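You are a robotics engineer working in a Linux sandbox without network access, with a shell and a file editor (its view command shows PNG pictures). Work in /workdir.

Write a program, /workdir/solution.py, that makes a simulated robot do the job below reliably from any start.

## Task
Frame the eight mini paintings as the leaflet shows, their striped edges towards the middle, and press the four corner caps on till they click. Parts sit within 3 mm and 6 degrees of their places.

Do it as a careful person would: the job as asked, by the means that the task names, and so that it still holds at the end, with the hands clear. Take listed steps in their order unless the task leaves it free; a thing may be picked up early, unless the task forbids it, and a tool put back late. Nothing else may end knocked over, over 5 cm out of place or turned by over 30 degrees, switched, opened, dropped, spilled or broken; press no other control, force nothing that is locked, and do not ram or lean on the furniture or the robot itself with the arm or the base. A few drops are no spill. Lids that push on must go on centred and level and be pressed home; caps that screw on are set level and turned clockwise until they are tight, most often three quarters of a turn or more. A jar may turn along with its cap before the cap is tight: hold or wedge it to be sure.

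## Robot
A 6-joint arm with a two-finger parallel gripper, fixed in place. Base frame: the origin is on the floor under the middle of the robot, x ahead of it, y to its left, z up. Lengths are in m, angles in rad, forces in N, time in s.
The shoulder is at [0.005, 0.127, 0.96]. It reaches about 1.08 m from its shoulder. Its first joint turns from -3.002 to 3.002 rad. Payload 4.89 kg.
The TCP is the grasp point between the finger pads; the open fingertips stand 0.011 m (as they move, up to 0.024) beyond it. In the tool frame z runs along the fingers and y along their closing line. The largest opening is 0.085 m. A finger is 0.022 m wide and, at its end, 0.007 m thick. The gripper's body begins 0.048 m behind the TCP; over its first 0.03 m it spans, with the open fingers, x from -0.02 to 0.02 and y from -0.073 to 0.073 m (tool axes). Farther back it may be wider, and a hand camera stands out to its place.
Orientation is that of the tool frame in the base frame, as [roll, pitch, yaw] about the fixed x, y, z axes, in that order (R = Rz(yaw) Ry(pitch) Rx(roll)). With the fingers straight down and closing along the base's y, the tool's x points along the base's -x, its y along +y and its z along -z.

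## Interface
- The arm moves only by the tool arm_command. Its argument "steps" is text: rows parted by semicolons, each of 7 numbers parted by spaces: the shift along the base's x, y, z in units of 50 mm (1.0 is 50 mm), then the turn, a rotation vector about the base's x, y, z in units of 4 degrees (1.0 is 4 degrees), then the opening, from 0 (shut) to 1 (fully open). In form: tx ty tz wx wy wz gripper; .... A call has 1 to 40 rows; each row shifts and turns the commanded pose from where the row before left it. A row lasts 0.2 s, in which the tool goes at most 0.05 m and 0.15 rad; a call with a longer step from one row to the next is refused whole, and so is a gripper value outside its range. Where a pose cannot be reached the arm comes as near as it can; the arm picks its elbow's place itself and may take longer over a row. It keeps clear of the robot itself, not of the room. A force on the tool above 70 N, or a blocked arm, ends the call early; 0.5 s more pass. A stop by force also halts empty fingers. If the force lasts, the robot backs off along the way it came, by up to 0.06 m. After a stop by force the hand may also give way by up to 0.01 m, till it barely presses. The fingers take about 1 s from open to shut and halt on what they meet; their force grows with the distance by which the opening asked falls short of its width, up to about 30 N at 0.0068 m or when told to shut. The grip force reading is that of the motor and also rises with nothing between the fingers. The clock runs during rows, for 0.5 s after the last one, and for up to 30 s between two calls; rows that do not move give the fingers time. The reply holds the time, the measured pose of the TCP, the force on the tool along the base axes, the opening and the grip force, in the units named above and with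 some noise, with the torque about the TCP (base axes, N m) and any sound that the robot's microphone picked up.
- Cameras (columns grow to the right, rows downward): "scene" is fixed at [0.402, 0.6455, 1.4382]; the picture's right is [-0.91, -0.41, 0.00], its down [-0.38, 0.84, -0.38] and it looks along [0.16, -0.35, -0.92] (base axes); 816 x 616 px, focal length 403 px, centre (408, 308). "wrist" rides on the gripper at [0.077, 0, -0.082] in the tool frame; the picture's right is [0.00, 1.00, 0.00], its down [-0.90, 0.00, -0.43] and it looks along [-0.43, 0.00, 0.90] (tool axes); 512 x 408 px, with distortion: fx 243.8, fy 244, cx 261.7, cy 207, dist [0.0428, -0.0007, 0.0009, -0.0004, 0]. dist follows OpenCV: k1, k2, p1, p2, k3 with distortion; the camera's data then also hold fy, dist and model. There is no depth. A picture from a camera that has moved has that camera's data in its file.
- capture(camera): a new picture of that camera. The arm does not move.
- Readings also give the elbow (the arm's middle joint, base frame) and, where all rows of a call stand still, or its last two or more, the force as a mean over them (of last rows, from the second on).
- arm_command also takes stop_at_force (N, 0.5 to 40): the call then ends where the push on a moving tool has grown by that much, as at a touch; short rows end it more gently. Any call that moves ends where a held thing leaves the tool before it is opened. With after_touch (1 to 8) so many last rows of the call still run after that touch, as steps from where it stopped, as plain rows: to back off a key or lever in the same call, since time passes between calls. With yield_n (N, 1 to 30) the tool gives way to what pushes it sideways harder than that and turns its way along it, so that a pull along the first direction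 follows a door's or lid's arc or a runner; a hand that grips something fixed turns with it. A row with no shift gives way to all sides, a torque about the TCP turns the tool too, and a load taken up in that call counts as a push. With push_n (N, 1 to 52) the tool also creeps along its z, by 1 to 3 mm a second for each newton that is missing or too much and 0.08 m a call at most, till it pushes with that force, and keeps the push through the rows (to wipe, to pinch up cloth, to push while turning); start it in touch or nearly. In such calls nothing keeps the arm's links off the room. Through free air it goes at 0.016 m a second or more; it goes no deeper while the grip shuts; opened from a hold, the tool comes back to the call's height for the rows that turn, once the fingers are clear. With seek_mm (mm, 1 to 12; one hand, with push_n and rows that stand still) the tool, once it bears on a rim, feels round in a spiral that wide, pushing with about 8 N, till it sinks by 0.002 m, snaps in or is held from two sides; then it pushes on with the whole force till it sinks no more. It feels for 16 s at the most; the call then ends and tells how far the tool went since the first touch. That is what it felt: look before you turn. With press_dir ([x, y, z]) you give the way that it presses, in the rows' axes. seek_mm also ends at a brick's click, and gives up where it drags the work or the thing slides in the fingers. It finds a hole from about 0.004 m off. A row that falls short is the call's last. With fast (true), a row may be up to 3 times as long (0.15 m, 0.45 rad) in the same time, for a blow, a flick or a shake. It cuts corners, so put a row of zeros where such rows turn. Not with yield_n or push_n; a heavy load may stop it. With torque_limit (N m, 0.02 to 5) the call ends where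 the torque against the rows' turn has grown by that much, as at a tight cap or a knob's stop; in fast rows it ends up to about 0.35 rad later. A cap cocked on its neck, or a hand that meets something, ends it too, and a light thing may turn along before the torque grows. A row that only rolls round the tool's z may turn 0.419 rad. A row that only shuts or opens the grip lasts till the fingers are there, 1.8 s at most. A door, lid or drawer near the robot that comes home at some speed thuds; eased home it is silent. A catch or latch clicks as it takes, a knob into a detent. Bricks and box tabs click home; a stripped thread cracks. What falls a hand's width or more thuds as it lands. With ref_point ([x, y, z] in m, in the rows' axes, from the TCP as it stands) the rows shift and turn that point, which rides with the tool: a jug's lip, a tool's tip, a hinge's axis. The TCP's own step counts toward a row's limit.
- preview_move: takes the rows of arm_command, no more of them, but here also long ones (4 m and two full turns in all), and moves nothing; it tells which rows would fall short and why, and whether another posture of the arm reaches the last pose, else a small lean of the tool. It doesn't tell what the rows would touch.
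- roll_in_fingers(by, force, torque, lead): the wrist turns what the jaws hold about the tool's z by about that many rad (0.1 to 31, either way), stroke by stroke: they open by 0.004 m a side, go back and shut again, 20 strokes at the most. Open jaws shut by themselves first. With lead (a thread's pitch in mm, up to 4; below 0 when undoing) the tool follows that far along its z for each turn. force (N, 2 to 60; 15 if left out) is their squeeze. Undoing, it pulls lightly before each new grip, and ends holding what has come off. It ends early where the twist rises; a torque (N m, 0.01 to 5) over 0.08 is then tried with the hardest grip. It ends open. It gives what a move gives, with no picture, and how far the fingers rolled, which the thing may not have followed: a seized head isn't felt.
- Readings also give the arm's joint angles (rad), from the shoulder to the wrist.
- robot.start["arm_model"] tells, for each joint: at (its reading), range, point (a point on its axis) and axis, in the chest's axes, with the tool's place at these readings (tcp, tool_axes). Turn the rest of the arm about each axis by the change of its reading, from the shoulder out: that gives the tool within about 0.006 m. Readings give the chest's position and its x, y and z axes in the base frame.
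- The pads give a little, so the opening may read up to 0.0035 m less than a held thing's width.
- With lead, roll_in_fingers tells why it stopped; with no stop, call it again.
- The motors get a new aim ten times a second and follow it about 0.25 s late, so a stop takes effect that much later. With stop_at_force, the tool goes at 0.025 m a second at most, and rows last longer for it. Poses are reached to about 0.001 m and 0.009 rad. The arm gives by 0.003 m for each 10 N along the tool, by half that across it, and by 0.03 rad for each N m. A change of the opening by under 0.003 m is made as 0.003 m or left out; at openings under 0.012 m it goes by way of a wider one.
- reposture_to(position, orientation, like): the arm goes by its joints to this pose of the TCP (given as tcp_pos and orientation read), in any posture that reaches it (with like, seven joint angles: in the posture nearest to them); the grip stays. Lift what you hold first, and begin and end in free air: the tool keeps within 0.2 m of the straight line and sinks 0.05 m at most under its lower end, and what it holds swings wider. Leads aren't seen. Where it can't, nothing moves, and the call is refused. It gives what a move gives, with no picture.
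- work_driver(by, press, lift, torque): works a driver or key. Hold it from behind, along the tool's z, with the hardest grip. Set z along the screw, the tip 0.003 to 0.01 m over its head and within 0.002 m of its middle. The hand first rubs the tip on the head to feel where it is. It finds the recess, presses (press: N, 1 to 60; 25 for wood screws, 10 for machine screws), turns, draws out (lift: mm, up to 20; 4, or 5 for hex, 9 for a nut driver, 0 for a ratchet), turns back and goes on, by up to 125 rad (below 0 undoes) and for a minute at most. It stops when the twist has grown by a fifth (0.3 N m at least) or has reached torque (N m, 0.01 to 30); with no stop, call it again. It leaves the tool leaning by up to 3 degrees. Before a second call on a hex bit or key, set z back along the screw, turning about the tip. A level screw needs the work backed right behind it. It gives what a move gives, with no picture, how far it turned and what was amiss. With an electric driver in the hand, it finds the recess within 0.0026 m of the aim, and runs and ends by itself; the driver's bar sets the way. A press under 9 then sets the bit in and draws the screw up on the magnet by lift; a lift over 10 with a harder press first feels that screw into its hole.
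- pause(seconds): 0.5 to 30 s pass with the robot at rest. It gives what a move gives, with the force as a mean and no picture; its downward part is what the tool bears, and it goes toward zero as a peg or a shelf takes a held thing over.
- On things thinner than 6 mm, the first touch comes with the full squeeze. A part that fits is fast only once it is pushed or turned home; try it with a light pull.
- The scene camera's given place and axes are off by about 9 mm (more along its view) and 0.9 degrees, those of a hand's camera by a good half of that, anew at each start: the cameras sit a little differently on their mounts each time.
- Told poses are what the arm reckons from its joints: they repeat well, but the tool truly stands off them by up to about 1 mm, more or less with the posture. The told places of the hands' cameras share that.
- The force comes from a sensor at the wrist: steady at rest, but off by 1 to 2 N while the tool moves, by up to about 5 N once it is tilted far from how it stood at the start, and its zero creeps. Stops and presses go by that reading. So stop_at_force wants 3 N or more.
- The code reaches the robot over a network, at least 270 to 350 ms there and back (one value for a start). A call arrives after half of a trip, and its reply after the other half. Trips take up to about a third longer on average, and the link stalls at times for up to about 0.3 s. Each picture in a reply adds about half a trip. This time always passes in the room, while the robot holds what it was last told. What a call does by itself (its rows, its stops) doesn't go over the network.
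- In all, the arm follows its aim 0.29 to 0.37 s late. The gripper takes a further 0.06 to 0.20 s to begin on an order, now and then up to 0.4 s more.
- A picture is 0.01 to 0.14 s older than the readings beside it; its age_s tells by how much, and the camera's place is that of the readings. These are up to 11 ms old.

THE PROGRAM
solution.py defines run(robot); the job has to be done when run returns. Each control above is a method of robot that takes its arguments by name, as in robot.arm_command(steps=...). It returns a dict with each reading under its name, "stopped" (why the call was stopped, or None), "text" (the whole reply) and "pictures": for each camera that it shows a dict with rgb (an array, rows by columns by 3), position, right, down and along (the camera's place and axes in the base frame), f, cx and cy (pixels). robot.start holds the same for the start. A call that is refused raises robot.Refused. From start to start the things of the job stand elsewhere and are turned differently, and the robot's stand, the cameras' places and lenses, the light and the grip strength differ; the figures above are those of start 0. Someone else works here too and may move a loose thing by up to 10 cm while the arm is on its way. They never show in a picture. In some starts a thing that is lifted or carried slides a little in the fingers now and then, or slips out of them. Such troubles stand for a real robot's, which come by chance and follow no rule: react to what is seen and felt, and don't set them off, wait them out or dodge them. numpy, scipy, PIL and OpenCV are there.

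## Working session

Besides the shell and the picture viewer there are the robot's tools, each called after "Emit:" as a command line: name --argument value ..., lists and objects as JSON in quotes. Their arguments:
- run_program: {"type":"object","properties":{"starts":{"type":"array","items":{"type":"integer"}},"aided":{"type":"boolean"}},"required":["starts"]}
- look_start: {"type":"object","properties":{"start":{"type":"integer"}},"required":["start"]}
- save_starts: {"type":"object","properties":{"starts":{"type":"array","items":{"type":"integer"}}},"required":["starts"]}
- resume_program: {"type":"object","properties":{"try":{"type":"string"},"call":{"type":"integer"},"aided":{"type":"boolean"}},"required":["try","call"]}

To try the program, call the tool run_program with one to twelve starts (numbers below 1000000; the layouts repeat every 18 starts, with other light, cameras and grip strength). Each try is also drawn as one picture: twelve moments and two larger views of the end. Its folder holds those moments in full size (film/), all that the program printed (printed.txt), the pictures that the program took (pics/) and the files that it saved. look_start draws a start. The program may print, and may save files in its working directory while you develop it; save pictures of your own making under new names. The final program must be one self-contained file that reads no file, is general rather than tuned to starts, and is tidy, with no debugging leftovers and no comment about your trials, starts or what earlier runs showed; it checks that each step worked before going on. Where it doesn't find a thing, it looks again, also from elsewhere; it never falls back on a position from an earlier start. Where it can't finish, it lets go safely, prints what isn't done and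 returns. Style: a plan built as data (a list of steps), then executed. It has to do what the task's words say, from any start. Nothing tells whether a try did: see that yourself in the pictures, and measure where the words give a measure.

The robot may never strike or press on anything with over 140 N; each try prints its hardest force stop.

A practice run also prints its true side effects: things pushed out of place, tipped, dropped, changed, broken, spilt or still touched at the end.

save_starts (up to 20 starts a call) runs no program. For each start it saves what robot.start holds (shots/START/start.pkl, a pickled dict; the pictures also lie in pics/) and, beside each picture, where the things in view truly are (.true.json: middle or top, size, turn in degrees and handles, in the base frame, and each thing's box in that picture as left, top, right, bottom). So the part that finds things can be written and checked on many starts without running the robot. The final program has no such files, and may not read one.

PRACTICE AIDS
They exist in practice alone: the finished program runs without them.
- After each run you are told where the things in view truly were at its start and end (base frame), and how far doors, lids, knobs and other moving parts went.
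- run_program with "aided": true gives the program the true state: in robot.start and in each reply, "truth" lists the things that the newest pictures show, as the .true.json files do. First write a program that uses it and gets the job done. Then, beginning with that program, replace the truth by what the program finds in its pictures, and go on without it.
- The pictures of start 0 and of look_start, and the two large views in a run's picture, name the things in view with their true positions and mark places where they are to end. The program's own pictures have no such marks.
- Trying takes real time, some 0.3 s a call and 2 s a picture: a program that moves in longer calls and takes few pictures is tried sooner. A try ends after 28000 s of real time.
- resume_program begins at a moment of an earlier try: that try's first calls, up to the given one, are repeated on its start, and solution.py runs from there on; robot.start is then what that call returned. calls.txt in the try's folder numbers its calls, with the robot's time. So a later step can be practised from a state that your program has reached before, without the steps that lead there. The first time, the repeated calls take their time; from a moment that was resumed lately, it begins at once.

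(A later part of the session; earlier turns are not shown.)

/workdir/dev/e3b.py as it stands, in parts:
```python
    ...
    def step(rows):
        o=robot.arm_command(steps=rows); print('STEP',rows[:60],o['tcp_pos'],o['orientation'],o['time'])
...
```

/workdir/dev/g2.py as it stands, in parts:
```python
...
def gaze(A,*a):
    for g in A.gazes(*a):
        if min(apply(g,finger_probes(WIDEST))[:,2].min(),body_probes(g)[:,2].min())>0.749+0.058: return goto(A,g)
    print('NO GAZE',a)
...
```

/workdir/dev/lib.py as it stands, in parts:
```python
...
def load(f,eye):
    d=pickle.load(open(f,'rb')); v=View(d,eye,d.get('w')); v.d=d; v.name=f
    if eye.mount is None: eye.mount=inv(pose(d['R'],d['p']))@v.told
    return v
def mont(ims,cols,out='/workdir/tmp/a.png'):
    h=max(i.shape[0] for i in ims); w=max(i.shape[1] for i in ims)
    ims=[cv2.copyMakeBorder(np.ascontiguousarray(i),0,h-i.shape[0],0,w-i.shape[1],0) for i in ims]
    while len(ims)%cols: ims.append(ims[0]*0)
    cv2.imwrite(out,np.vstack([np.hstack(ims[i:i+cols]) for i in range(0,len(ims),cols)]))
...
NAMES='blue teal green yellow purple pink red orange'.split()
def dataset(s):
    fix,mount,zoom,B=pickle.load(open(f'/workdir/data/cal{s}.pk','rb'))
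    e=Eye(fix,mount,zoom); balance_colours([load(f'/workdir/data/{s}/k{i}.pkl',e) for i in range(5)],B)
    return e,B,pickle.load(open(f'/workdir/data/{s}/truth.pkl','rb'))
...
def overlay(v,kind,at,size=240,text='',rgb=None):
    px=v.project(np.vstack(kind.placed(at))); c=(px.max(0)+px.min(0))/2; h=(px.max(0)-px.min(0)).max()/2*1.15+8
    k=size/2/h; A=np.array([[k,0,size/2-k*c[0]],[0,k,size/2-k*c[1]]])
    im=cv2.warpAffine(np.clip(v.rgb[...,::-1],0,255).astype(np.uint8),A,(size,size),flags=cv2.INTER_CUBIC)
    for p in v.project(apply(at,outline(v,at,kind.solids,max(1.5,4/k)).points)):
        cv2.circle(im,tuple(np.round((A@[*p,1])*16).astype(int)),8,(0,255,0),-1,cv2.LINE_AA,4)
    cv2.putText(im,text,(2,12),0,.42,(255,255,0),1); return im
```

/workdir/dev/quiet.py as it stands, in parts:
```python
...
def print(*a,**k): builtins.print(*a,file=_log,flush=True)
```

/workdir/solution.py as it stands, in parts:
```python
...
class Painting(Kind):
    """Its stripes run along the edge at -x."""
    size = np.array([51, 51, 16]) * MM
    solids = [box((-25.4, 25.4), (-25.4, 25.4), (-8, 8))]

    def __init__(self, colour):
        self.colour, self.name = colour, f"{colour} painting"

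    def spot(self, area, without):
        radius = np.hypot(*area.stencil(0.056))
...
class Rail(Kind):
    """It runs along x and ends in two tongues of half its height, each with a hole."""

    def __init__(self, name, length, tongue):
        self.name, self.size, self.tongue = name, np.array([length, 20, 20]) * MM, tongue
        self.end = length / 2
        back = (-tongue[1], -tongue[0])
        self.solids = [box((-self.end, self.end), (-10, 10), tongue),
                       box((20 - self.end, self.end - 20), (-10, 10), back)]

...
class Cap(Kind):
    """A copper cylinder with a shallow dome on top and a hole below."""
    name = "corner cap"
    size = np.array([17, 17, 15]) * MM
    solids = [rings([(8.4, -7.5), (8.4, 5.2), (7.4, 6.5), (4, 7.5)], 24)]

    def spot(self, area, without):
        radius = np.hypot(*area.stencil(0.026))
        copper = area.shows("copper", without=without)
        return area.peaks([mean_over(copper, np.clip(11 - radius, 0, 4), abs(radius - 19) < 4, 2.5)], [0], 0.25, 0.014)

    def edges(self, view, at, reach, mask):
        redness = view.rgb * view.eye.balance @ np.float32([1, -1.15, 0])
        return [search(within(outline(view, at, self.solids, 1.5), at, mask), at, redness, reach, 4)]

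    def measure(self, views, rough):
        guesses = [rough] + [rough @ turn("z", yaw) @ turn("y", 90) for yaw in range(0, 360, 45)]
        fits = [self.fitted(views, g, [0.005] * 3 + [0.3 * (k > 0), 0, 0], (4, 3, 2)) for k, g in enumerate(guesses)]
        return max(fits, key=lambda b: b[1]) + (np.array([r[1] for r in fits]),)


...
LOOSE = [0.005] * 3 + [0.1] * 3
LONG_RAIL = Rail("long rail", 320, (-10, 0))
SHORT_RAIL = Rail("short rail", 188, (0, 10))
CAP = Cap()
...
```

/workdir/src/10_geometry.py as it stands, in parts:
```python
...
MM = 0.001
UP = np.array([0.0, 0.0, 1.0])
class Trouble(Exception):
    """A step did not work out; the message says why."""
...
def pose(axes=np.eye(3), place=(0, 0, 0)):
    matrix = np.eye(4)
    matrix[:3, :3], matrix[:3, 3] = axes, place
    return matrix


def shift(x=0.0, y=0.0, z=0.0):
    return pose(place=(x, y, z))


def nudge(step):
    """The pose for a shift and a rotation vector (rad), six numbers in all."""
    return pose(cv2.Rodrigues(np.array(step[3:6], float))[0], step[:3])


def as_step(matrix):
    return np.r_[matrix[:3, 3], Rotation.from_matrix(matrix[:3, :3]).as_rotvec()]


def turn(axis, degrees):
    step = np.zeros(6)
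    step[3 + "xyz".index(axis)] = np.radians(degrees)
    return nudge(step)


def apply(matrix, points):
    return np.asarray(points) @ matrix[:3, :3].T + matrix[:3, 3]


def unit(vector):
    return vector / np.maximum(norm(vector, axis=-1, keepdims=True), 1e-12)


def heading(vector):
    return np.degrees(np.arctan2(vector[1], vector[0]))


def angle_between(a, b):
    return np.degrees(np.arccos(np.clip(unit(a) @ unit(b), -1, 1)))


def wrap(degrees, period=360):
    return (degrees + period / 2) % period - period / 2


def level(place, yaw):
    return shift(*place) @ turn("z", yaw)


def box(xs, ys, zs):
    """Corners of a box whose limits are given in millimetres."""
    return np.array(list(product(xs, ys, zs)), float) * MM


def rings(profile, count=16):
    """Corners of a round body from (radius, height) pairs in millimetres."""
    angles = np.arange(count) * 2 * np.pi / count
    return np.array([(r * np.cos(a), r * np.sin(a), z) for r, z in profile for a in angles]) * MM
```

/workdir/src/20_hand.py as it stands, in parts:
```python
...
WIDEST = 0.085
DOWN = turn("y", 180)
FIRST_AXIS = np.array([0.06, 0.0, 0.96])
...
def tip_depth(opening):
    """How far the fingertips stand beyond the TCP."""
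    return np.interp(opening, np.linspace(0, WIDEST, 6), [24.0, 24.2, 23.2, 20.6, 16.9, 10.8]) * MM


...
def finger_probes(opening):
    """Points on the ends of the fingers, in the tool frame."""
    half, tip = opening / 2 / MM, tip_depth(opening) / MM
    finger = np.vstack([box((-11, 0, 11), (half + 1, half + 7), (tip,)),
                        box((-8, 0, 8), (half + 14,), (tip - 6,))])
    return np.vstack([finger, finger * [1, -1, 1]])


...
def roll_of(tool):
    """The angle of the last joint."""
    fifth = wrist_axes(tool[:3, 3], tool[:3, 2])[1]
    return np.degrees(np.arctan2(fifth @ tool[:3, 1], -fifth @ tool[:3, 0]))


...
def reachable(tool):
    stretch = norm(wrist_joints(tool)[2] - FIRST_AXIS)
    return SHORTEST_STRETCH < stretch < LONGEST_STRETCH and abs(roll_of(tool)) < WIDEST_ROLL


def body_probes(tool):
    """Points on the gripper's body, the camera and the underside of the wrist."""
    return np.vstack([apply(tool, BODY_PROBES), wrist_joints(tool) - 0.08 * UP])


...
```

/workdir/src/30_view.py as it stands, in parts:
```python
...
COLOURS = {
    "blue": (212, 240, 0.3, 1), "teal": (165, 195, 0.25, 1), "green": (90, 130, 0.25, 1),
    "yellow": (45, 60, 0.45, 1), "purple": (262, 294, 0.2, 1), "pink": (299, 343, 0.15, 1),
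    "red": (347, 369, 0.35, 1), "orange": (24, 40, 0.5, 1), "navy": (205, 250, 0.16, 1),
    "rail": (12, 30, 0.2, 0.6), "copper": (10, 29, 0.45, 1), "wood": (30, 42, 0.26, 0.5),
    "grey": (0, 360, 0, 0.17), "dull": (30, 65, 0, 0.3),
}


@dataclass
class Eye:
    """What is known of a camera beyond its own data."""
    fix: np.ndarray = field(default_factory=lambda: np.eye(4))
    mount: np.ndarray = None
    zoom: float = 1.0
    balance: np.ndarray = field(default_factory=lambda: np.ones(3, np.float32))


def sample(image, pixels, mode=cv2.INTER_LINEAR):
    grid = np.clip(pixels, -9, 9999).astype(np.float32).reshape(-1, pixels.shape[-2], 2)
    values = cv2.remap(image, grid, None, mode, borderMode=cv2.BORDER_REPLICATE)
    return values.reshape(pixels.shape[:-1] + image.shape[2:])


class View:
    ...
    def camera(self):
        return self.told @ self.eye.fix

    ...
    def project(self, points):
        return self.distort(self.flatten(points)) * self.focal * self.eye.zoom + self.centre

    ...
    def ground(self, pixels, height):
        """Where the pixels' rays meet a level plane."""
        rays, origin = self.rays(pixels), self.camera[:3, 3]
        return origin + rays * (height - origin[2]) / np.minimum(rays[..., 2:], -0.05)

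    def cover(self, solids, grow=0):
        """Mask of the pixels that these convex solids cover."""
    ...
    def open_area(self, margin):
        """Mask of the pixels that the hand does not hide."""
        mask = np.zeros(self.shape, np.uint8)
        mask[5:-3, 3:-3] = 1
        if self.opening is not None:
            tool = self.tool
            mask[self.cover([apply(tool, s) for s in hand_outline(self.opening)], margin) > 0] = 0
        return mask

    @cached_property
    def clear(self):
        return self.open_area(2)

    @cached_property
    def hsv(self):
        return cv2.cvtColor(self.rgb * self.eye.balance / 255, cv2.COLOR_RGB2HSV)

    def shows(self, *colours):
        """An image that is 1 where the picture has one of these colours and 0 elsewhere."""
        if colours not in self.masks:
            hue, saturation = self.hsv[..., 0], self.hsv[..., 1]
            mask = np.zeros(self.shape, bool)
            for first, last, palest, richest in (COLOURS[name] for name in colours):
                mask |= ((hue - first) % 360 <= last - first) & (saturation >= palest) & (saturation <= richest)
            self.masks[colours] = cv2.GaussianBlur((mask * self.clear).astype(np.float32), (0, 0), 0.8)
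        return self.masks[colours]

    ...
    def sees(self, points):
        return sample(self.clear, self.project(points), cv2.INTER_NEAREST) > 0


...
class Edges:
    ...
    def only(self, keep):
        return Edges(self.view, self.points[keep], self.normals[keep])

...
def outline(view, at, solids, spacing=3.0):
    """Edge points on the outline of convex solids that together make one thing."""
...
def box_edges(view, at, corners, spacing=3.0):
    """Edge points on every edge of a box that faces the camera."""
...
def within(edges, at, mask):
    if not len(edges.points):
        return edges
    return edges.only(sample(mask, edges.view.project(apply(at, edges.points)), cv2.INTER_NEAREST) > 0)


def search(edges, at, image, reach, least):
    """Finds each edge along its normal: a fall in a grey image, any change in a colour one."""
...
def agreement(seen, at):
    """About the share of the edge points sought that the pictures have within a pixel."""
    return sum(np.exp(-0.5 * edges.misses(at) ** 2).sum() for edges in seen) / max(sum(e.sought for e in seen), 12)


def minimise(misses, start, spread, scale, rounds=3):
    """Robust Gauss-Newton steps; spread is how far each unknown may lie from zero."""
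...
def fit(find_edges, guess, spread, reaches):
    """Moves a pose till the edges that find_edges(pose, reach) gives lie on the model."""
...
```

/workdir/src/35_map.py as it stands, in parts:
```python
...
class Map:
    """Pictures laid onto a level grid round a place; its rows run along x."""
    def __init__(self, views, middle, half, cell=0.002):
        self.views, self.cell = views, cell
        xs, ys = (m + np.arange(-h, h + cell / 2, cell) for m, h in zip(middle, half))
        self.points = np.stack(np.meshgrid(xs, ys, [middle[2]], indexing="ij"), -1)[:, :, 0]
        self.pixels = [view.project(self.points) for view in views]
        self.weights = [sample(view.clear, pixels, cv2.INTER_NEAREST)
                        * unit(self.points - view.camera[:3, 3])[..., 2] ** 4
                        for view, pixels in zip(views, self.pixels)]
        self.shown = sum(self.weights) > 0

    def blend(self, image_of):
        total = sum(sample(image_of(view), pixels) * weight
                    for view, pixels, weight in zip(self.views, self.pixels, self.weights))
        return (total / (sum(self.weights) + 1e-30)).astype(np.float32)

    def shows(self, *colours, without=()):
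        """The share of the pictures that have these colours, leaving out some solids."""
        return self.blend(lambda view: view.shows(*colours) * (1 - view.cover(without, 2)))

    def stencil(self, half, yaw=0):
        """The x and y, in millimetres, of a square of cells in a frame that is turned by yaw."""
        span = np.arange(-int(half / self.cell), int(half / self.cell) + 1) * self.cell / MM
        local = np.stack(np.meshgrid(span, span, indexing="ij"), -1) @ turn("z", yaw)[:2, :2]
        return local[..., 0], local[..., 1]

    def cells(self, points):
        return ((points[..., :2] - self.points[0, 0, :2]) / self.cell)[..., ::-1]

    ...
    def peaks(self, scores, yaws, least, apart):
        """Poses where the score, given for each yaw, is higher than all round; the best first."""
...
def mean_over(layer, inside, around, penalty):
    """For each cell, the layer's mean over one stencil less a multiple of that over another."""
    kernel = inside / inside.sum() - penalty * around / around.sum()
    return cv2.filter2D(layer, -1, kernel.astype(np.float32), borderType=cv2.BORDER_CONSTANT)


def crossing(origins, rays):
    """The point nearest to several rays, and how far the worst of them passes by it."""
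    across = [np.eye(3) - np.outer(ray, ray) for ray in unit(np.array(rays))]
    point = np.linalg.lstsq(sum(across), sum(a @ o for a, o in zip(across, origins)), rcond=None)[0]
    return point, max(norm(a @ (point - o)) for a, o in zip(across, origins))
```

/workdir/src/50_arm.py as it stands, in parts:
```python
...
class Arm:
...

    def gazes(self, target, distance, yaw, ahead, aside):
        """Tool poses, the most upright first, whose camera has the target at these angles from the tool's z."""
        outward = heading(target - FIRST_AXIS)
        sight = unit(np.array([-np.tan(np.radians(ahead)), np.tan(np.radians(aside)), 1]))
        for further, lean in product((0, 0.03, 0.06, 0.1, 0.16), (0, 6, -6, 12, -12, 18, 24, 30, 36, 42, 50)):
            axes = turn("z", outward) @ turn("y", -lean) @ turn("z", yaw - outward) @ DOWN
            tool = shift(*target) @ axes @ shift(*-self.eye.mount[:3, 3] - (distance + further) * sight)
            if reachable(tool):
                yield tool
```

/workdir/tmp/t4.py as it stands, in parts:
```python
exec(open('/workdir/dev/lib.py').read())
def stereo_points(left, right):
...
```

View /workdir/tmp/a.png

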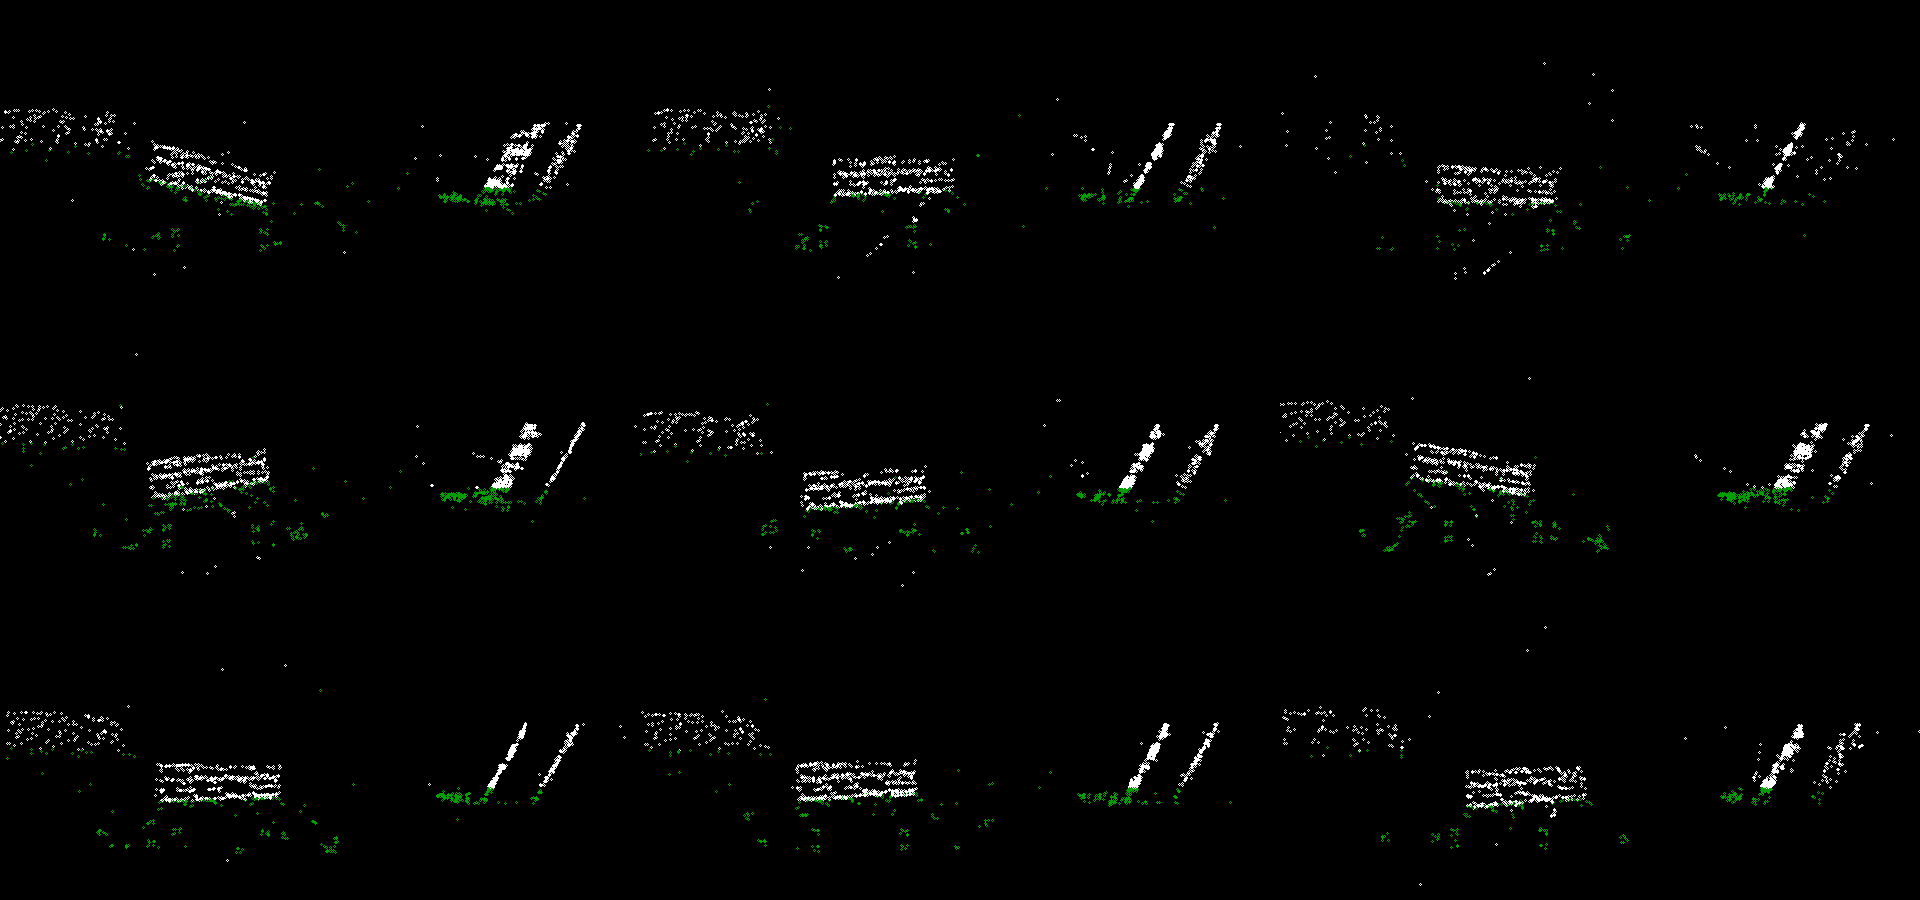

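```bash
cd /workdir && cat > src/45_parts.py <<'E'


# ---------------------------------------------------------------- the loose parts
# A part's frame lies in its middle, with z up as it sits in the finished picture frame.

LEVEL = [0.005] * 3 + [0, 0, 0.1]
LOOSE = [0.005] * 3 + [0.1] * 3


@dataclass
class Fit:
    """A pose and the share of the model's edges that the pictures bear out."""
    at: np.ndarray
    share: float


def best_fit(fits, favourite=None, bonus=0.04):
    best = max(fits, key=lambda f: f.share)
    return favourite if favourite and favourite.share + bonus > best.share else best


class Kind:
    """What the parts of one kind look like and how they are handled."""
    name: str
    size: np.ndarray
    solids: list            # convex pieces of the part
    colours: tuple
    turns: tuple            # turns about its z that leave it the same
    offsets: dict           # how far from its middle it may be gripped, with the cost of each
    bite: float             # how far below its top the fingertips go
    entry: float            # how far above its seat it meets the pad or the pegs
    tipping = "y", 75       # the tool axis and the angle by which it is tipped onto another face

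    def placed(self, at):
        return [apply(at, solid) for solid in self.solids]

    def probes(self):
        x, y, z = self.size / 2 / MM
        return box(np.linspace(-x, x, int(x / 12) + 2), np.linspace(-y, y, int(y / 12) + 2), (-z, z))

    def facing(self, at):
        """The tool's yaw for close-up pictures."""
        return heading(at[:3, 3] - FIRST_AXIS)

    def fitted(self, views, guess, spread, reaches, hidden=()):
        masks = [view.clear * (1 - view.cover(hidden, 1)) for view in views]

        def edges(at, reach):
            return [e for view, mask in zip(views, masks) for e in self.edges(view, at, reach, mask)]

        at = fit(edges, guess, spread, reaches)
        return Fit(at, agreement(edges(at, 2), at))

    def levelled(self, views, rough):
        """The rough pose moved to the height at which the pictures agree best on the part's colour."""
        def accord(at):
            area = Map(views, at[:3, 3], [min(self.size[0], 0.04) + 0.012] * 2)
            share = area.shows(*self.colours)
            return (share ** 2).sum() / (share.sum() + 1) - 0.5 * abs(at[2, 3] - rough[2, 3])

        sight = rough[:3, 3] - np.mean([view.camera[:3, 3] for view in views], 0)
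        return max((shift(*sight / sight[2] * rise * MM) @ rough for rise in range(-12, 46, 3)), key=accord)


class Painting(Kind):
    """Its stripes run along the edge at -x."""
    size = np.array([51, 51, 16]) * MM
    solids = [box((-25.4, 25.4), (-25.4, 25.4), (-8, 8))]
    turns, offsets, bite, entry = (0,), {0: 0, -0.012: 3, 0.012: 3}, 0.0085, 0.0105
    gazes = Gaze(0.19, ahead=2, aside=-22), Gaze(0.19, ahead=8, aside=20), Gaze(0.19, ahead=27, aside=-8)

    def __init__(self, colour):
        self.colours, self.name = (colour,), f"{colour} painting"

    def spot(self, area, without):
        radius = np.hypot(*area.stencil(0.056))
        paint = area.shows(*self.colours, without=without)
        return area.peaks([mean_over(paint, np.maximum(27 - radius, 0), abs(radius - 48) < 7, 1.0)], [0], 0.25, 0.05)

    def stripe_match(self, view, poses):
        """From 0 to 2.5: how well the picture has the colour field, white line and navy band at each pose."""
        def read(image, xs):
            points = box(xs, np.linspace(-23, 23, 9), (8,))
            return view.read(image, points @ poses[:, :3, :3].transpose(0, 2, 1) + poses[:, None, :3, 3])

        pale = view.rgb.min(2)
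        copper, white, navy = (read(pale, [x]) for x in (-10, -14, -20))
        line = np.clip((white - np.maximum(copper, navy)) / (white + 10), -0.1, 0.25).mean(1) * 4
        paint = read(view.shows(*self.colours), np.linspace(-4, 23, 6)).mean(1)
        return line + paint + read(view.shows("navy", "grey"), (-19, -23)).mean(1) / 2

    def edges(self, view, at, reach, mask):
        return [search(within(box_edges(view, at, self.solids[0]), at, mask), at, view.rgb, reach, 5)]

    def measure(self, views, rough):
        shifts = np.array([shift(x * MM, y * MM) for x in range(-19, 6, 2) for y in range(-12, 13, 3)])
        poses = np.vstack([level(rough[:3, 3], yaw) @ shifts for yaw in range(0, 360, 6)])
        match = np.max([self.stripe_match(view, poses) for view in views], 0)
        if match.max() > 1.75:
            guesses = [poses[match.argmax()] @ shift(y=y) for y in (-0.003, 0.003)]
        else:
            guesses = [level(rough[:3, 3], yaw) @ turn("y", 180) for yaw in range(0, 90, 18)]
            guesses += [level(rough[:3, 3], yaw) @ turn("y", 90) for yaw in range(0, 180, 15)]
        flat = best_fit(self.fitted(views, g, [*LEVEL[:3], *0.1 * abs(g[2, :3]).round()], (7, 4, 3, 2, 2))
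                        for g in guesses)
        tilted = [self.fitted(views, flat.at @ turn(axis, tilt), LOOSE, (5, 3, 2, 2))
                  for axis in "xy" for tilt in (-11, 11)]
        found = best_fit(tilted, flat)
        poses = np.array([found.at @ turn("x", a) @ turn("z", b) for a in (0, 180) for b in range(0, 360, 90)])
        match = np.max([self.stripe_match(view, poses) * (poses[:, :3, 2] @ (view.camera - found.at)[:3, 3] > 0.02)
                        for view in views], 0)
        if match.max() > 1.6:
            return Fit(poses[match.argmax()], found.share)
        paint = max(view.shows(*self.colours)[view.cover(self.placed(found.at), 1) > 0].mean() for view in views)
        hidden_side = min(poses, key=lambda p: max(p[:3, 2] @ (view.camera - p)[:3, 3] for view in views))
        return Fit(hidden_side, found.share * (paint > 0.6))


class Rail(Kind):
    """It runs along x and ends in two tongues of half its height, each with a hole."""
    colours, turns, bite, tipping = ("rail",), (0, 180), 0.012, ("x", 58)

    def __init__(self, name, length, tongue, offsets):
        self.name, self.size, self.tongue, self.offsets = name, np.array([length, 20, 20]) * MM, tongue, offsets
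        self.end, self.entry = length / 2, (18 - tongue[0]) * MM
        self.solids = [box((-self.end, self.end), (-10, 10), tongue),
                       box((20.5 - self.end, self.end - 20.5), (-10, 10), (-tongue[1], -tongue[0]))]
        distance = 0.15 + length * MM / 4
        self.gazes = Gaze(distance, ahead=-6), Gaze(distance, ahead=13), Gaze(distance + 0.01, ahead=30)

    def facing(self, at):
        outward = super().facing(at)
        return outward + wrap(heading(at[:3, 0]) + 90 - outward, 180)

    def spot(self, area, without):
        brown, yaws, scores = area.shows("rail", without=without), range(-90, 90, 3), []
        for yaw in yaws:
            x, y = map(abs, area.stencil(self.end * MM + 0.03, yaw))
            inside = np.clip(self.end + 2 - x, 0, 4) * np.clip(14 - y, 0, 8)
            around = (x < self.end) * (abs(y - 23) < 4) + 6 * (abs(x - self.end - 9) < 6) * (y < 10)
            scores.append(mean_over(brown, inside, around, 1.0))
        return area.peaks(scores, yaws, 0.4, (self.size[0] - 0.02, 0.018))

    def edges(self, view, at, reach, mask):
        rim = within(outline(view, at, self.solids, 2.0), at, mask)
        ends = abs(rim.points[:, 0]) > (self.end - 28) * MM
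        found = [search(rim.only(ends | (np.arange(len(ends)) % 6 == 0)), at, view.rgb, reach, 4)]
        eye = apply(inv(at), view.camera[:3, 3])
        for side, (face, radius, outward) in product((1, -1), zip(self.tongue, (4.8, 3.3), (-1, 1))):
            hole = rings([(radius, face)]) + (side * (self.end - 10) * MM, 0, 0)
            if outward * unit(eye - hole[0])[2] > 0.3:
                ring = within(outline(view, at, [hole], 1.0), at, mask)
                found.append(search(ring, at, -view.rgb[..., 0], reach, 3))
        return found

    def measure(self, views, rough):
        flat = best_fit(self.fitted(views, rough @ shift(x), LEVEL, (7, 4, 3, 2, 2)) for x in (0, -0.008, 0.008))
        if flat.share > 0.88:
            return flat
        return best_fit([self.fitted(views, flat.at @ turn("x", roll), LOOSE, (8, 5, 3, 2, 2))
                         for roll in range(0, 360, 30)], flat)


class Cap(Kind):
    """A copper cylinder with a shallow dome on top and a hole below."""
    name, colours, turns = "corner cap", ("copper",), range(0, 360, 15)
    size = np.array([17, 17, 15]) * MM
    solids = [rings([(8.45, -7.5), (8.45, 5.6), (7.4, 6.7), (4, 7.5)], 24)]
    offsets, bite, entry = {0: 0, -0.005: 4, 0.005: 4}, 0.011, 0.008
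    gazes = Gaze(0.17, ahead=0, aside=-22), Gaze(0.17, ahead=8, aside=24), Gaze(0.18, ahead=30, aside=-4)

    def spot(self, area, without):
        radius = np.hypot(*area.stencil(0.026))
        copper = area.shows("copper", without=without)
        return area.peaks([mean_over(copper, np.clip(11 - radius, 0, 4), abs(radius - 19) < 4, 2.5)], [0], 0.2, 0.014)

    def edges(self, view, at, reach, mask):
        return [search(within(outline(view, at, self.solids, 1.5), at, mask), at, view.redness, reach, 4)]

    def hole_contrast(self, views, at):
        """How much darker than its rim the middle of the lower end is, where a picture has that end."""
        contrasts = []
        for view in views:
            if at[:3, 2] @ unit((at - view.camera)[:3, 3]) > 0.35:
                hole, rim = (np.median(view.read(view.rgb, apply(at, rings([(r, -7.5)])))[:, 0]) for r in (1.6, 6.3))
                contrasts.append(1 - hole / (rim + 1))
        return np.median(contrasts) - 0.2 if contrasts else 0.0

    def measure(self, views, rough):
        fits = [self.fitted(views, rough, [0.005] * 3 + [0] * 3, (6, 4, 3, 2))]
        fits += [self.fitted(views, fits[0].at @ turn("z", yaw) @ turn("y", 90), [0.005] * 3 + [0.3, 0, 0], (4, 3, 2, 2))
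                 for yaw in range(0, 180, 30)]
        found = best_fit(fits)
        if found.share < 0.8:
            found = best_fit([self.fitted(views, f.at, [0.005] * 3 + [0.5, 0.5, 0], (3, 3, 2, 2)) for f in fits],
                             found, 0.1)
        ends = [self.fitted(views, found.at @ turn("x", a), [0.005] * 3 + [0] * 3, (2, 2)) for a in (0, 180)]
        return max(ends, key=lambda f: f.share + self.hole_contrast(views, f.at))


LONG_RAIL = Rail("long rail", 320, (-10, 0), {-0.063: 0, -0.08: 6, 0: 25})
SHORT_RAIL = Rail("short rail", 188, (0, 10), {0: 0, -0.025: 3, -0.05: 8, 0.04: 25})
CAP = Cap()
E
cat > src/55_ground.py <<'E'


# ---------------------------------------------------------------- what is in the way

class Leaflet:
    """The tent-shaped leaflet behind the work, from points on its face."""

    def __init__(self, points, table):
        *rise, base = np.linalg.lstsq(np.c_[points[:, :2], np.ones(len(points))], points[:, 2], rcond=None)[0]
        self.slope, self.table = norm(rise), table
        self.frame = inv(turn("z", heading(rise)) @ shift((table - base) / self.slope))
        local = apply(self.frame, points)
        self.ridge = np.percentile(local[:, 0], 99) + 0.01
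        self.sides = np.percentile(local[:, 1], (1, 99)) + (-0.015, 0.015)

    def height(self, points, margin):
        x, y, _ = np.moveaxis(apply(self.frame, points), -1, 0)
        between_sides = (y > self.sides[0] - margin) & (y < self.sides[1] + margin)
        return (self.table + (self.ridge + margin - abs(x - self.ridge)) * self.slope) * between_sides


def spot_leaflet(left, right, board):
    """The largest sloping face in two pictures taken side by side, or None."""
    greys = [view.rgb.mean(2).astype(np.uint8) for view in (left, right)]
    corners = cv2.goodFeaturesToTrack(greys[0], 500, 0.01, 5, mask=left.open_area(10))
    if corners is None:
        return None
    origins = left.camera[:3, 3], right.camera[:3, 3]
    rays = left.rays(corners[:, 0])
    guesses = right.project(origins[0] + 0.35 * rays).astype(np.float32)
    matches = cv2.calcOpticalFlowPyrLK(*greys, corners[:, 0], guesses, winSize=(13, 13), maxLevel=2,
                                       flags=cv2.OPTFLOW_USE_INITIAL_FLOW)[0]
    points, gaps = map(np.array, zip(*(crossing(origins, pair) for pair in zip(rays, right.rays(matches)))))
    offsets = points - board[:3, 3]
    points = points[(gaps < 0.7 * MM) & (offsets[:, 2] > 0.04) & (norm(offsets[:, :2], axis=1) < 0.56)]
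    if len(points) < 25:
        return None
    a, b, c = points[np.random.default_rng(0).integers(len(points), size=(3, 400))]
    normals = unit(np.cross(b - a, c - a))
    faces = (abs(((points - a[:, None]) * normals[:, None]).sum(2)) < 0.005) & (abs(abs(normals[:, 2:]) - 0.5) < 0.3)
    face = points[faces[faces.sum(1).argmax()]]
    return Leaflet(face, board[2, 3] - MAT_THICKNESS) if len(face) >= 25 else None


def disc(cells):
    return cv2.getStructuringElement(cv2.MORPH_ELLIPSE, (cells, cells))


class Ground:
    """Heights of the table, the mat, the loose things and the board, but for some solids."""

    def __init__(self, views, board, leaflet, without=()):
        self.area, self.leaflet, self.mat = board.surroundings(views), leaflet, board.at[2, 3]
        wood = self.area.shows("wood", without=without, instead=1.0) > 0.5
        loose = (self.area.shows(*PART_COLOURS, without=without) > 0.55).astype(np.uint8)
        loose = cv2.morphologyEx(cv2.morphologyEx(loose, cv2.MORPH_CLOSE, disc(5)), cv2.MORPH_OPEN, disc(7))
        bare_table = self.area.shows("wood") < 0.3
        heights = np.where(loose, self.mat + 0.019, self.mat - MAT_THICKNESS * bare_table).astype(np.float32)
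        for solid in sorted(board.solids(), key=lambda s: s[:, 2].max()):
            corners = cv2.convexHull(np.round(self.area.cells(solid) * 16).astype(np.int32))
            heights = np.maximum(heights, cv2.fillConvexPoly(0 * heights, corners, solid[:, 2].max(), shift=4))
        self.near = cv2.GaussianBlur(heights, (0, 0), 1.0)
        self.wide = cv2.dilate(heights, disc(21))
        wood = cv2.morphologyEx(wood.astype(np.uint8), cv2.MORPH_CLOSE, disc(11))
        self.room = cv2.distanceTransform(wood * (heights < self.mat + 0.005), cv2.DIST_L2, 5) * self.area.cell

    def hindrance(self, tool, opening, above=0.06):
        """A cost for the fingers meeting things at this pose; infinite where the arm cannot be."""
        if not (reachable(tool) and reachable(shift(z=above) @ tool)):
            return np.inf
        body, fingers = body_probes(tool), apply(tool, finger_probes(opening))
        gap = (body[:, 2] - np.maximum(self.area.read(self.wide, body), self.mat)).min()
        if gap < 0.004 or self.leaflet and (self.leaflet.height(body, 0.012) > body[:, 2]).any():
            return np.inf
        heights = self.area.read(self.near, fingers)
        if self.leaflet:
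            heights = np.maximum(heights, self.leaflet.height(fingers, 0.003))
        overlap = np.maximum(heights - fingers[:, 2], 0) / MM
        return 1.5 * overlap.max() + 3 * overlap.mean() + max(0.03 - gap, 0) / MM / 2

    def free_places(self, kind, axes, count=5):
        """Places on the bare mat for a part turned like this, each with a cost for lack of room."""
        footprint = apply(axes, kind.probes())
        places = self.area.points[::5, ::5][self.room[::5, ::5] > 0.015] - UP * footprint[:, 2].min()
        found = []
        if len(places):
            room = self.area.read(self.room, places[:, None] + footprint).min(1)
            far = np.maximum(abs(norm((places - FIRST_AXIS)[:, :2], axis=1) - 0.62) - 0.1, 0)
            costs = np.where(room > 0.006, np.maximum(0.045 - room, 0) * 400 + far * 100, np.inf)
            while len(found) < count and np.isfinite(costs.min()):
                found.append((shift(*places[costs.argmin()]) @ axes, costs.min()))
                costs[norm(places - places[costs.argmin()], axis=1) < 0.06] = np.inf
        return found
E
cat > src/60_grasps.py <<'E'


# ---------------------------------------------------------------- choosing grasps

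LEANS = (0, 10, -10, 20, -20, 30, -30, -38, -45, -52)
SLACK = 0.016           # how much wider than a part the fingers open to take it
RELEASE = 0.005         # and to let it go
STAND_OFF = 0.045


@dataclass
class Grasp:
    tool: np.ndarray        # the tool's pose when it grips
    frame: np.ndarray       # at the part's middle: y along the closing line, z through its upper face
    part: np.ndarray        # the part's pose in that frame
    width: float
    cost: float
    square: bool            # whether the part is held truly enough to be fitted straight away


@dataclass
class Move:
    grasp: Grasp
    goal: np.ndarray        # the part's pose when it is let go
    cost: float
    final: bool = False


def grip_frames(kind, at):
    """Each way to close the fingers across a part: the grasp's frame, the width, the height, the part's pose."""
    upper = np.argmax(abs(at[2, :3]))
    for twist in range(0, 90, 15) if kind is CAP and upper == 2 else (0,):
        part = at @ turn("z", twist)
        z = part[:3, upper] * np.sign(part[2, upper])
        for axis, sign in product(range(3), (1, -1)):
            if axis != upper and kind.size[axis] + SLACK < WIDEST:
                y = sign * part[:3, axis]
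                yield pose(np.column_stack([np.cross(y, z), y, z]), at[:3, 3]), kind.size[axis], kind.size[upper], part


def list_grasps(kind, at, ground, shallow=False):
    """The grasps that the arm can make, the cheapest first."""
    grasps = []
    for frame, width, height, part in grip_frames(kind, at):
        bite = 0.007 if shallow else max(kind.bite, 0.4 * height)
        for (offset, cost), lean, skew in product(kind.offsets.items(), LEANS, (0, 12, -12, 24, -24)):
            hand = turn("x", skew) @ turn("y", -lean) @ DOWN @ shift(z=-tip_depth(width))
            corner = apply(hand, finger_probes(width + SLACK * bool(skew)))[:, 2].min()
            tool = frame @ shift(offset, 0, max(height / 2 - bite, 0.0022 - height / 2 - corner)) @ hand
            cost += ground.hindrance(tool, width + SLACK) + abs(lean) / 4 + abs(skew) + abs(roll_of(tool)) / 90
            if np.isfinite(cost):
                grasps.append(Grasp(tool, frame @ turn("x", skew), inv(frame) @ part, width, cost,
                                    square=not skew and abs(lean) <= 20 and kind.offsets[offset] < 20))
    return sorted(grasps, key=lambda grasp: grasp.cost)


def cheapest(grasps, moves_for):
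    best = None
    for grasp in grasps[:40]:
        if best and best.cost < grasp.cost + 3:
            break
        for move in moves_for(grasp):
            if move.cost < (best.cost if best else np.inf):
                best = move
    return best


def tool_for(grasp, goal):
    return goal @ inv(grasp.frame @ grasp.part) @ grasp.tool


def fitting_move(kind, grasps, seat, ground):
    """The best way to take an upright part straight to its seat."""
    def moves_for(grasp):
        for twist in kind.turns:
            goal = seat @ turn("z", twist)
            tool = tool_for(grasp, goal)
            cost = ground.hindrance(tool, grasp.width + RELEASE) + abs(roll_of(tool)) / 90
            yield Move(grasp, goal, grasp.cost + cost, final=True)

    return cheapest([g for g in grasps if g.square and g.part[2, 2] > 0.9], moves_for)


def parking_move(kind, grasps, ground, tip=np.eye(4)):
    """The best way to set a part down on the bare mat, tipped as given, where it is easy to take again."""
    places = {}

    def moves_for(grasp):
        for yaw in range(0, 360, 20):
            axes = turn("z", yaw) @ tip @ grasp.part
            extent = tuple(abs(grasp.part[:3, :3]).round() @ kind.size), yaw
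            if extent not in places:
                places[extent] = ground.free_places(kind, axes)
            for place, cost in places[extent]:
                goal = pose(axes[:3, :3], place[:3, 3])
                tool = tool_for(grasp, goal)
                top_away = unit((place[:3, 3] - FIRST_AXIS) * [1, 1, 0]) @ goal[:3, 2]
                cost += ground.hindrance(tool, grasp.width + RELEASE) + abs(roll_of(tool)) / 90 + 4 * (1 + top_away)
                yield Move(grasp, goal, grasp.cost + cost)

    return cheapest(grasps, moves_for)


def tipping_moves(kind, grasps, ground):
    """Ways to set a part down so that it falls onto a face that brings its top further up."""
    axis, angle = kind.tipping
    for sign in (1, -1):
        def useful(grasp):
            hand = turn(axis, sign * angle) @ inv(grasp.frame) @ grasp.tool
            return (turn(axis, sign * 90) @ grasp.part)[2, 2] > grasp.part[2, 2] + 0.5 and -0.53 < hand[2, 0] < 0.8

        yield parking_move(kind, list(filter(useful, grasps)), ground, turn(axis, sign * angle))


def choose_move(kind, at, seat, near, whole, parked):
    """Fits the part if it can; else tips it towards upright or brings it out into the open."""
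    grasps = list_grasps(kind, at, near)
    if np.argmax(abs(at[2, :3])) == 2 and at[2, 2] > 0:
        moves = [fitting_move(kind, grasps, seat, whole)]
    else:
        moves = tipping_moves(kind, list_grasps(kind, at, near, True) if isinstance(kind, Rail) else grasps, whole)
    best = min(filter(None, moves), key=lambda move: move.cost, default=None)
    if not best or not parked and best.cost > grasps[0].cost + 35:
        best = parking_move(kind, grasps, whole) or best
    if not best:
        raise Trouble(f"the arm has no way to take the {kind.name}")
    return best
E
python3 - <<'E'
p='/workdir/src/30_view.py'; s=open(p).read()
s=s.replace('''    "grey": (0, 360, 0, 0.17), "dull": (30, 65, 0, 0.3),
}
''','''    "grey": (0, 360, 0, 0.17),
}
PART_COLOURS = tuple(name for name in COLOURS if name not in ("wood", "grey"))
''').replace('"wood": (30, 42, 0.26, 0.5)','"wood": (30, 48, 0.22, 0.5)')
s=s.replace('''def sample(image''','''@dataclass
class Gaze:
    """How to look at a place: from how far, and at what angles from the tool's z the camera has it."""
    distance: float
    ahead: float = 12
    aside: float = 0
    yaw: float = 0
    bank: float = 0


def sample(image''')
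open(p,'w').write(s)
p='/workdir/src/35_map.py'; s=open(p).read()
s=s.replace('''    def shows(self, *colours, without=()):
        """The share of the pictures that have these colours, leaving out some solids."""
        return self.blend(lambda view: view.shows(*colours) * (1 - view.cover(without, 2)))
''','''    def shows(self, *colours, without=(), instead=0.0):
        """The share of the pictures that have these colours; some solids are painted over."""
        return self.blend(lambda view: np.where(view.cover(without, 2), np.float32(instead), view.shows(*colours)))
''').replace("        self.shown = sum(self.weights) > 0\n","")
open(p,'w').write(s)
p='/workdir/src/50_arm.py'; s=open(p).read()
a=s.index("    def gazes(")
s=s[:a]+'''    def viewpoints(self, target, gaze, yaw):
        """Tool poses within reach for a gaze at a target, the nearest and most upright first."""
        outward = heading(target - FIRST_AXIS)
        sight = unit(np.array([-np.tan(np.radians(gaze.ahead)), np.tan(np.radians(gaze.aside)), 1]))
        for further, lean in product((0, 0.015, 0.03, 0.06, 0.1, 0.16), (0, 6, -6, 12, -12, 18, 24, 30, 36, 42, 50)):
            axes = turn("z", outward) @ turn("y", -lean) @ turn("x", gaze.bank) @ turn("z", yaw + gaze.yaw - outward)
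            tool = shift(*target) @ axes @ DOWN @ shift(*-self.eye.mount[:3, 3] - (gaze.distance + further) * sight)
            if reachable(tool):
                yield tool
'''
open(p,'w').write(s)
E
cat > src/47_board.py <<'E'


# ---------------------------------------------------------------- the backing board
# Its frame lies in the middle of its underside, x away from the robot and y to the left.

MAT_HEIGHT, MAT_THICKNESS = 0.75, 0.009
BOARD_TOP, RAIL_TOP, PEG_TOP = 0.018, 0.038, 0.046
PITCH, PEG_X, PEG_Y = 0.066, 0.084, 0.150
PAD_PLACES = [(row * PITCH, column * PITCH, 0) for row in (0.5, -0.5) for column in (1.5, 0.5, -0.5, -1.5)]
PEG_PLACES = [(a * PEG_X, b * PEG_Y, 0) for a in (1, -1) for b in (1, -1)]
PLATE = box((-94, 94), (-160, 160), (0, 18))
PADS = [np.vstack([box((-15, 15), (-15, 15), (18, 24)), box((-12.7, 12.7), (-12.7, 12.7), (28.2,))]) + place
        for place in PAD_PLACES]


def peg(place, foot):
    return rings([(3, foot / MM), (3, 44.5), (2.3, 46)]) + place


def spot_board(view, height):
    """The board's rough pose from its eight bright squares on black, or None."""
    area = Map([view], (0.62, 0.25, height + 0.028), (0.5, 0.8), cell=0.005)
    bright = area.blend(lambda v: np.minimum(v.rgb.max(2) + np.ptp(v.rgb, axis=2), 220))
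    yaws, scores = range(-90, 90, 3), []
    for yaw in yaws:
        local = np.stack(area.stencil(0.16, yaw), -1) * MM
        from_pad = abs(local[:, :, None] - np.array(PAD_PLACES)[:, :2]).max(3).min(2)
        pads, gaps = from_pad < 0.014, (from_pad > 0.028) & (abs(local) < (0.072, 0.138)).all(2)
        mean, square = (mean_over(layer, pads | gaps, gaps, 0) for layer in (bright, bright ** 2))
        scores.append(mean_over(bright, pads, gaps, 1) / np.sqrt(np.maximum(square - mean ** 2, 100)) / 2)
    return next((shift(z=-0.028) @ at for at in area.peaks(scores, yaws, 0.68, 0.3)), None)


class Board:
    """The board and the parts that have been put on it."""

    def __init__(self, at):
        self.at, self.steps = at, []

    def parts(self, but=None):
        return [solid for step in self.steps if step is not but for solid in step.kind.placed(self.at @ step.seat)]

    def top_at(self, place):
        """The height up to which parts cover a place on the board."""
        solids = [apply(inv(self.at), solid) for solid in self.parts()]
        return max([BOARD_TOP] + [s[:, 2].max() for s in solids if (s.min(0) < place)[:2].all()
                                  and (s.max(0) > place)[:2].all()])

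    def solids(self):
        return [apply(self.at, s) for s in [PLATE, *PADS, *(peg(p, BOARD_TOP) for p in PEG_PLACES)]] + self.parts()

    def surroundings(self, views, height=0.0):
        return Map(views, self.at[:3, 3] + (0.08, 0, height), (0.3, 0.6))

    def edge_finder(self, view, hidden=(), margin=4):
        """A function that finds the edges of the bare pads, the pegs and the rim for a pose of the board."""
        free = view.open_area(margin) * (1 - view.cover(hidden, margin))
        bare = free * (1 - view.cover(self.parts(), 2))
        pads = [pad for pad, place in zip(PADS, PAD_PLACES) if self.top_at(place) == BOARD_TOP]
        pegs = [peg(place, self.top_at(place)) for place in PEG_PLACES if self.top_at(place) < PEG_TOP]
        rails = [apply(s.seat, solid) for s in self.steps if isinstance(s.kind, Rail) for solid in s.kind.solids]
        red = view.rgb[..., 0].copy()

        def edges(at, reach):
            found = [search(within(outline(view, at, [pad]), at, bare), at, red, reach, 5) for pad in pads]
            found += [search(within(outline(view, at, [p], 1.0), at, free), at, red, min(reach, 5), 5) for p in pegs]
            rim = outline(view, at, [PLATE * [0.997, 0.998, 1]] + rails, 8.0)
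            return found + [search(within(rim, at, free), at, -red, reach, 4)]

        return edges

    def fitted(self, views, guess, hidden=(), reaches=(6, 3, 2, 2)):
        finders = [self.edge_finder(view, hidden) for view in views]

        def edges(at, reach):
            return [found for finder in finders for found in finder(at, reach)]

        at = fit(edges, guess, [0.003, 0.003, 0, 0, 0, 0.02], reaches)
        return Fit(at, agreement(edges(at, 2), at))

    def calibrate(self, views):
        """Finds the wrist camera's true seat together with the board's pose; tells whether that worked."""
        eye, guess, seen = views[0].eye, self.at, []
        for view in views:
            finder, rough = self.edge_finder(view, margin=25), spot_board(view, guess[2, 3])
            if rough is None or norm(as_step(inv(guess) @ rough) * [1, 1, 1, 0, 0, 0.2]) > 0.05:
                rough = guess
            seen += finder(fit(finder, rough, [0.02] * 3 + [0.03] * 3, (10, 8, 5, 3)), 2)

        def misses(x):
            eye.fix, eye.zoom, self.at = nudge(x[:6]), 1 + x[12], guess @ nudge(x[6:12])
            return np.concatenate([edges.misses(self.at) for edges in seen])

        spread = [0.02] * 3 + [0.03] * 3 + [0.1] * 3 + [0, 0, 0.2, 0.001]
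        best = minimise(misses, minimise(misses, np.zeros(13), spread, 20.0), spread, 0.5)
        return np.sum(abs(misses(best)) < 1.0) > 0.6 * sum(edges.sought for edges in seen)

    def balance_colours(self, views):
        """Sets the camera's white balance so that the bare board is neutral."""
        spots = apply(self.at, [(x, y, BOARD_TOP) for x in (-0.072, 0.072) for y in np.arange(-0.1, 0.1, 0.002)])
        black = np.vstack([view.read(view.rgb, spots)[view.sees(spots)] for view in views])
        views[0].eye.balance = np.median(black.mean(1, keepdims=True) / (black + 1e-3), 0).astype(np.float32)
E
mv src/40_board.py dev/old_board.py
python3 - <<'E'
p='/workdir/src/30_view.py'; s=open(p).read()
s=s.replace('''    def shows(self, *colours):''','''    @cached_property
    def redness(self):
        return self.rgb @ (self.eye.balance * np.float32([1, -1.15, 0]))

    def shows(self, *colours):''')
open(p,'w').write(s)
p='/workdir/dev/lib.py'; s=open(p).read()
s=s.replace("balance_colours([load(f'/workdir/data/{s}/k{i}.pkl',e) for i in range(5)],B)","Board(B).balance_colours([load(f'/workdir/data/{s}/k{i}.pkl',e) for i in range(5)])")
open(p,'w').write(s)
E
cat > tmp/t.py <<'E'
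exec(open('/workdir/dev/lib.py').read())
ims=[]; E=[]
for s in map(int,sys.argv[2:]):
  e,B,T=dataset(s); t0=time.time()
  for j in range(1,len(T)):
    t=T[j]; kind=Painting(NAMES[j-1]) if j<9 else CAP if j>12 else LONG_RAIL if j%2 else SHORT_RAIL
    vs=[load(f,e) for f in sorted(glob.glob(f'/workdir/data/{s}/t{j}_*.pkl'))]
    h=kind.size[0]/2+0.1
    c=[a for g in [vs]+[[v] for v in vs] for a in kind.spot(Map(g,[*t['centre'][:2],0.757],(h,h)),[]) if norm(a[:2,3]-t['centre'][:2])<0.025]
    if not c: print(s,j,'none'); continue
    r=kind.levelled(vs,c[0]); f=kind.measure(vs,r); at=f.at
    d=(at[:3,3]-t['centre'])*1000; ti=angle_between(at[:3,2],UP)
    dy=wrap(heading(at[:3,0])-t['yaw']-(90 if j<5 else -90)) if j<9 else 0 if j>12 else wrap(heading(at[:3,0])-t['yaw'],180)
    E.append([*d,dy,ti-t['tilt'],f.share,(r[2,3]-t['centre'][2])*1000])
    if norm(d)>2.5 or abs(dy)>2.5 or abs(ti-t['tilt'])>4 or f.share<0.72:
        print(s,j,d,'yaw %.1f tilt %.1f/%d share %.2f'%(dy,ti,t['tilt'],f.share),E[-1][-1])
        ims+=[overlay(v,kind,at,200,f'{s}/{j}') for v in vs]
E=np.array(E); print(np.median(E,0),E.std(0),time.time()-t0)
if ims: mont(ims[:45],9,sys.argv[1])
E
export OMP_NUM_THREADS=1; python3 tmp/t.py tmp/a.png 19 20 23 24 27 & python3 tmp/t.py tmp/b.png 29 30 32 35; wait
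```

```text
29 1 [-0.63 -4.84 -0.39] yaw 0.3 tilt 0.0/15 share 0.56 1.0000000000000009
29 6 none
29 7 [ 2.03 -1.81  6.69] yaw 3.6 tilt 17.8/0 share 0.53 9.000000000000007
30 13 [-1.16  0.03  0.42] yaw 0.0 tilt 180.0/180 share 0.68 1.0000000000000009
35 5 [-6.62  3.47  9.53] yaw 0.2 tilt 0.0/13 share 0.43 9.000000000000007
[-0.03  0.03 -0.24  0.02  0.    0.88  4.  ] [1.01 0.87 1.57 0.54 3.49 0.09 2.85] 9.523573875427246
19 7 [-5.1  -0.12  9.63] yaw 0.9 tilt 0.0/14 share 0.51 10.000000000000009
23 13 [0.44 0.3  0.71] yaw 0.0 tilt 180.0/180 share 0.67 1.0000000000000009
24 1 [-1.    2.51  2.92] yaw 0.3 tilt 160.0/0 share 0.00 9.000000000000007
[ 0.    0.15 -0.29  0.    0.    0.87  5.  ] [ 0.83  0.55  1.23  0.44 18.44  0.11  3.1 ] 9.415234327316284
```

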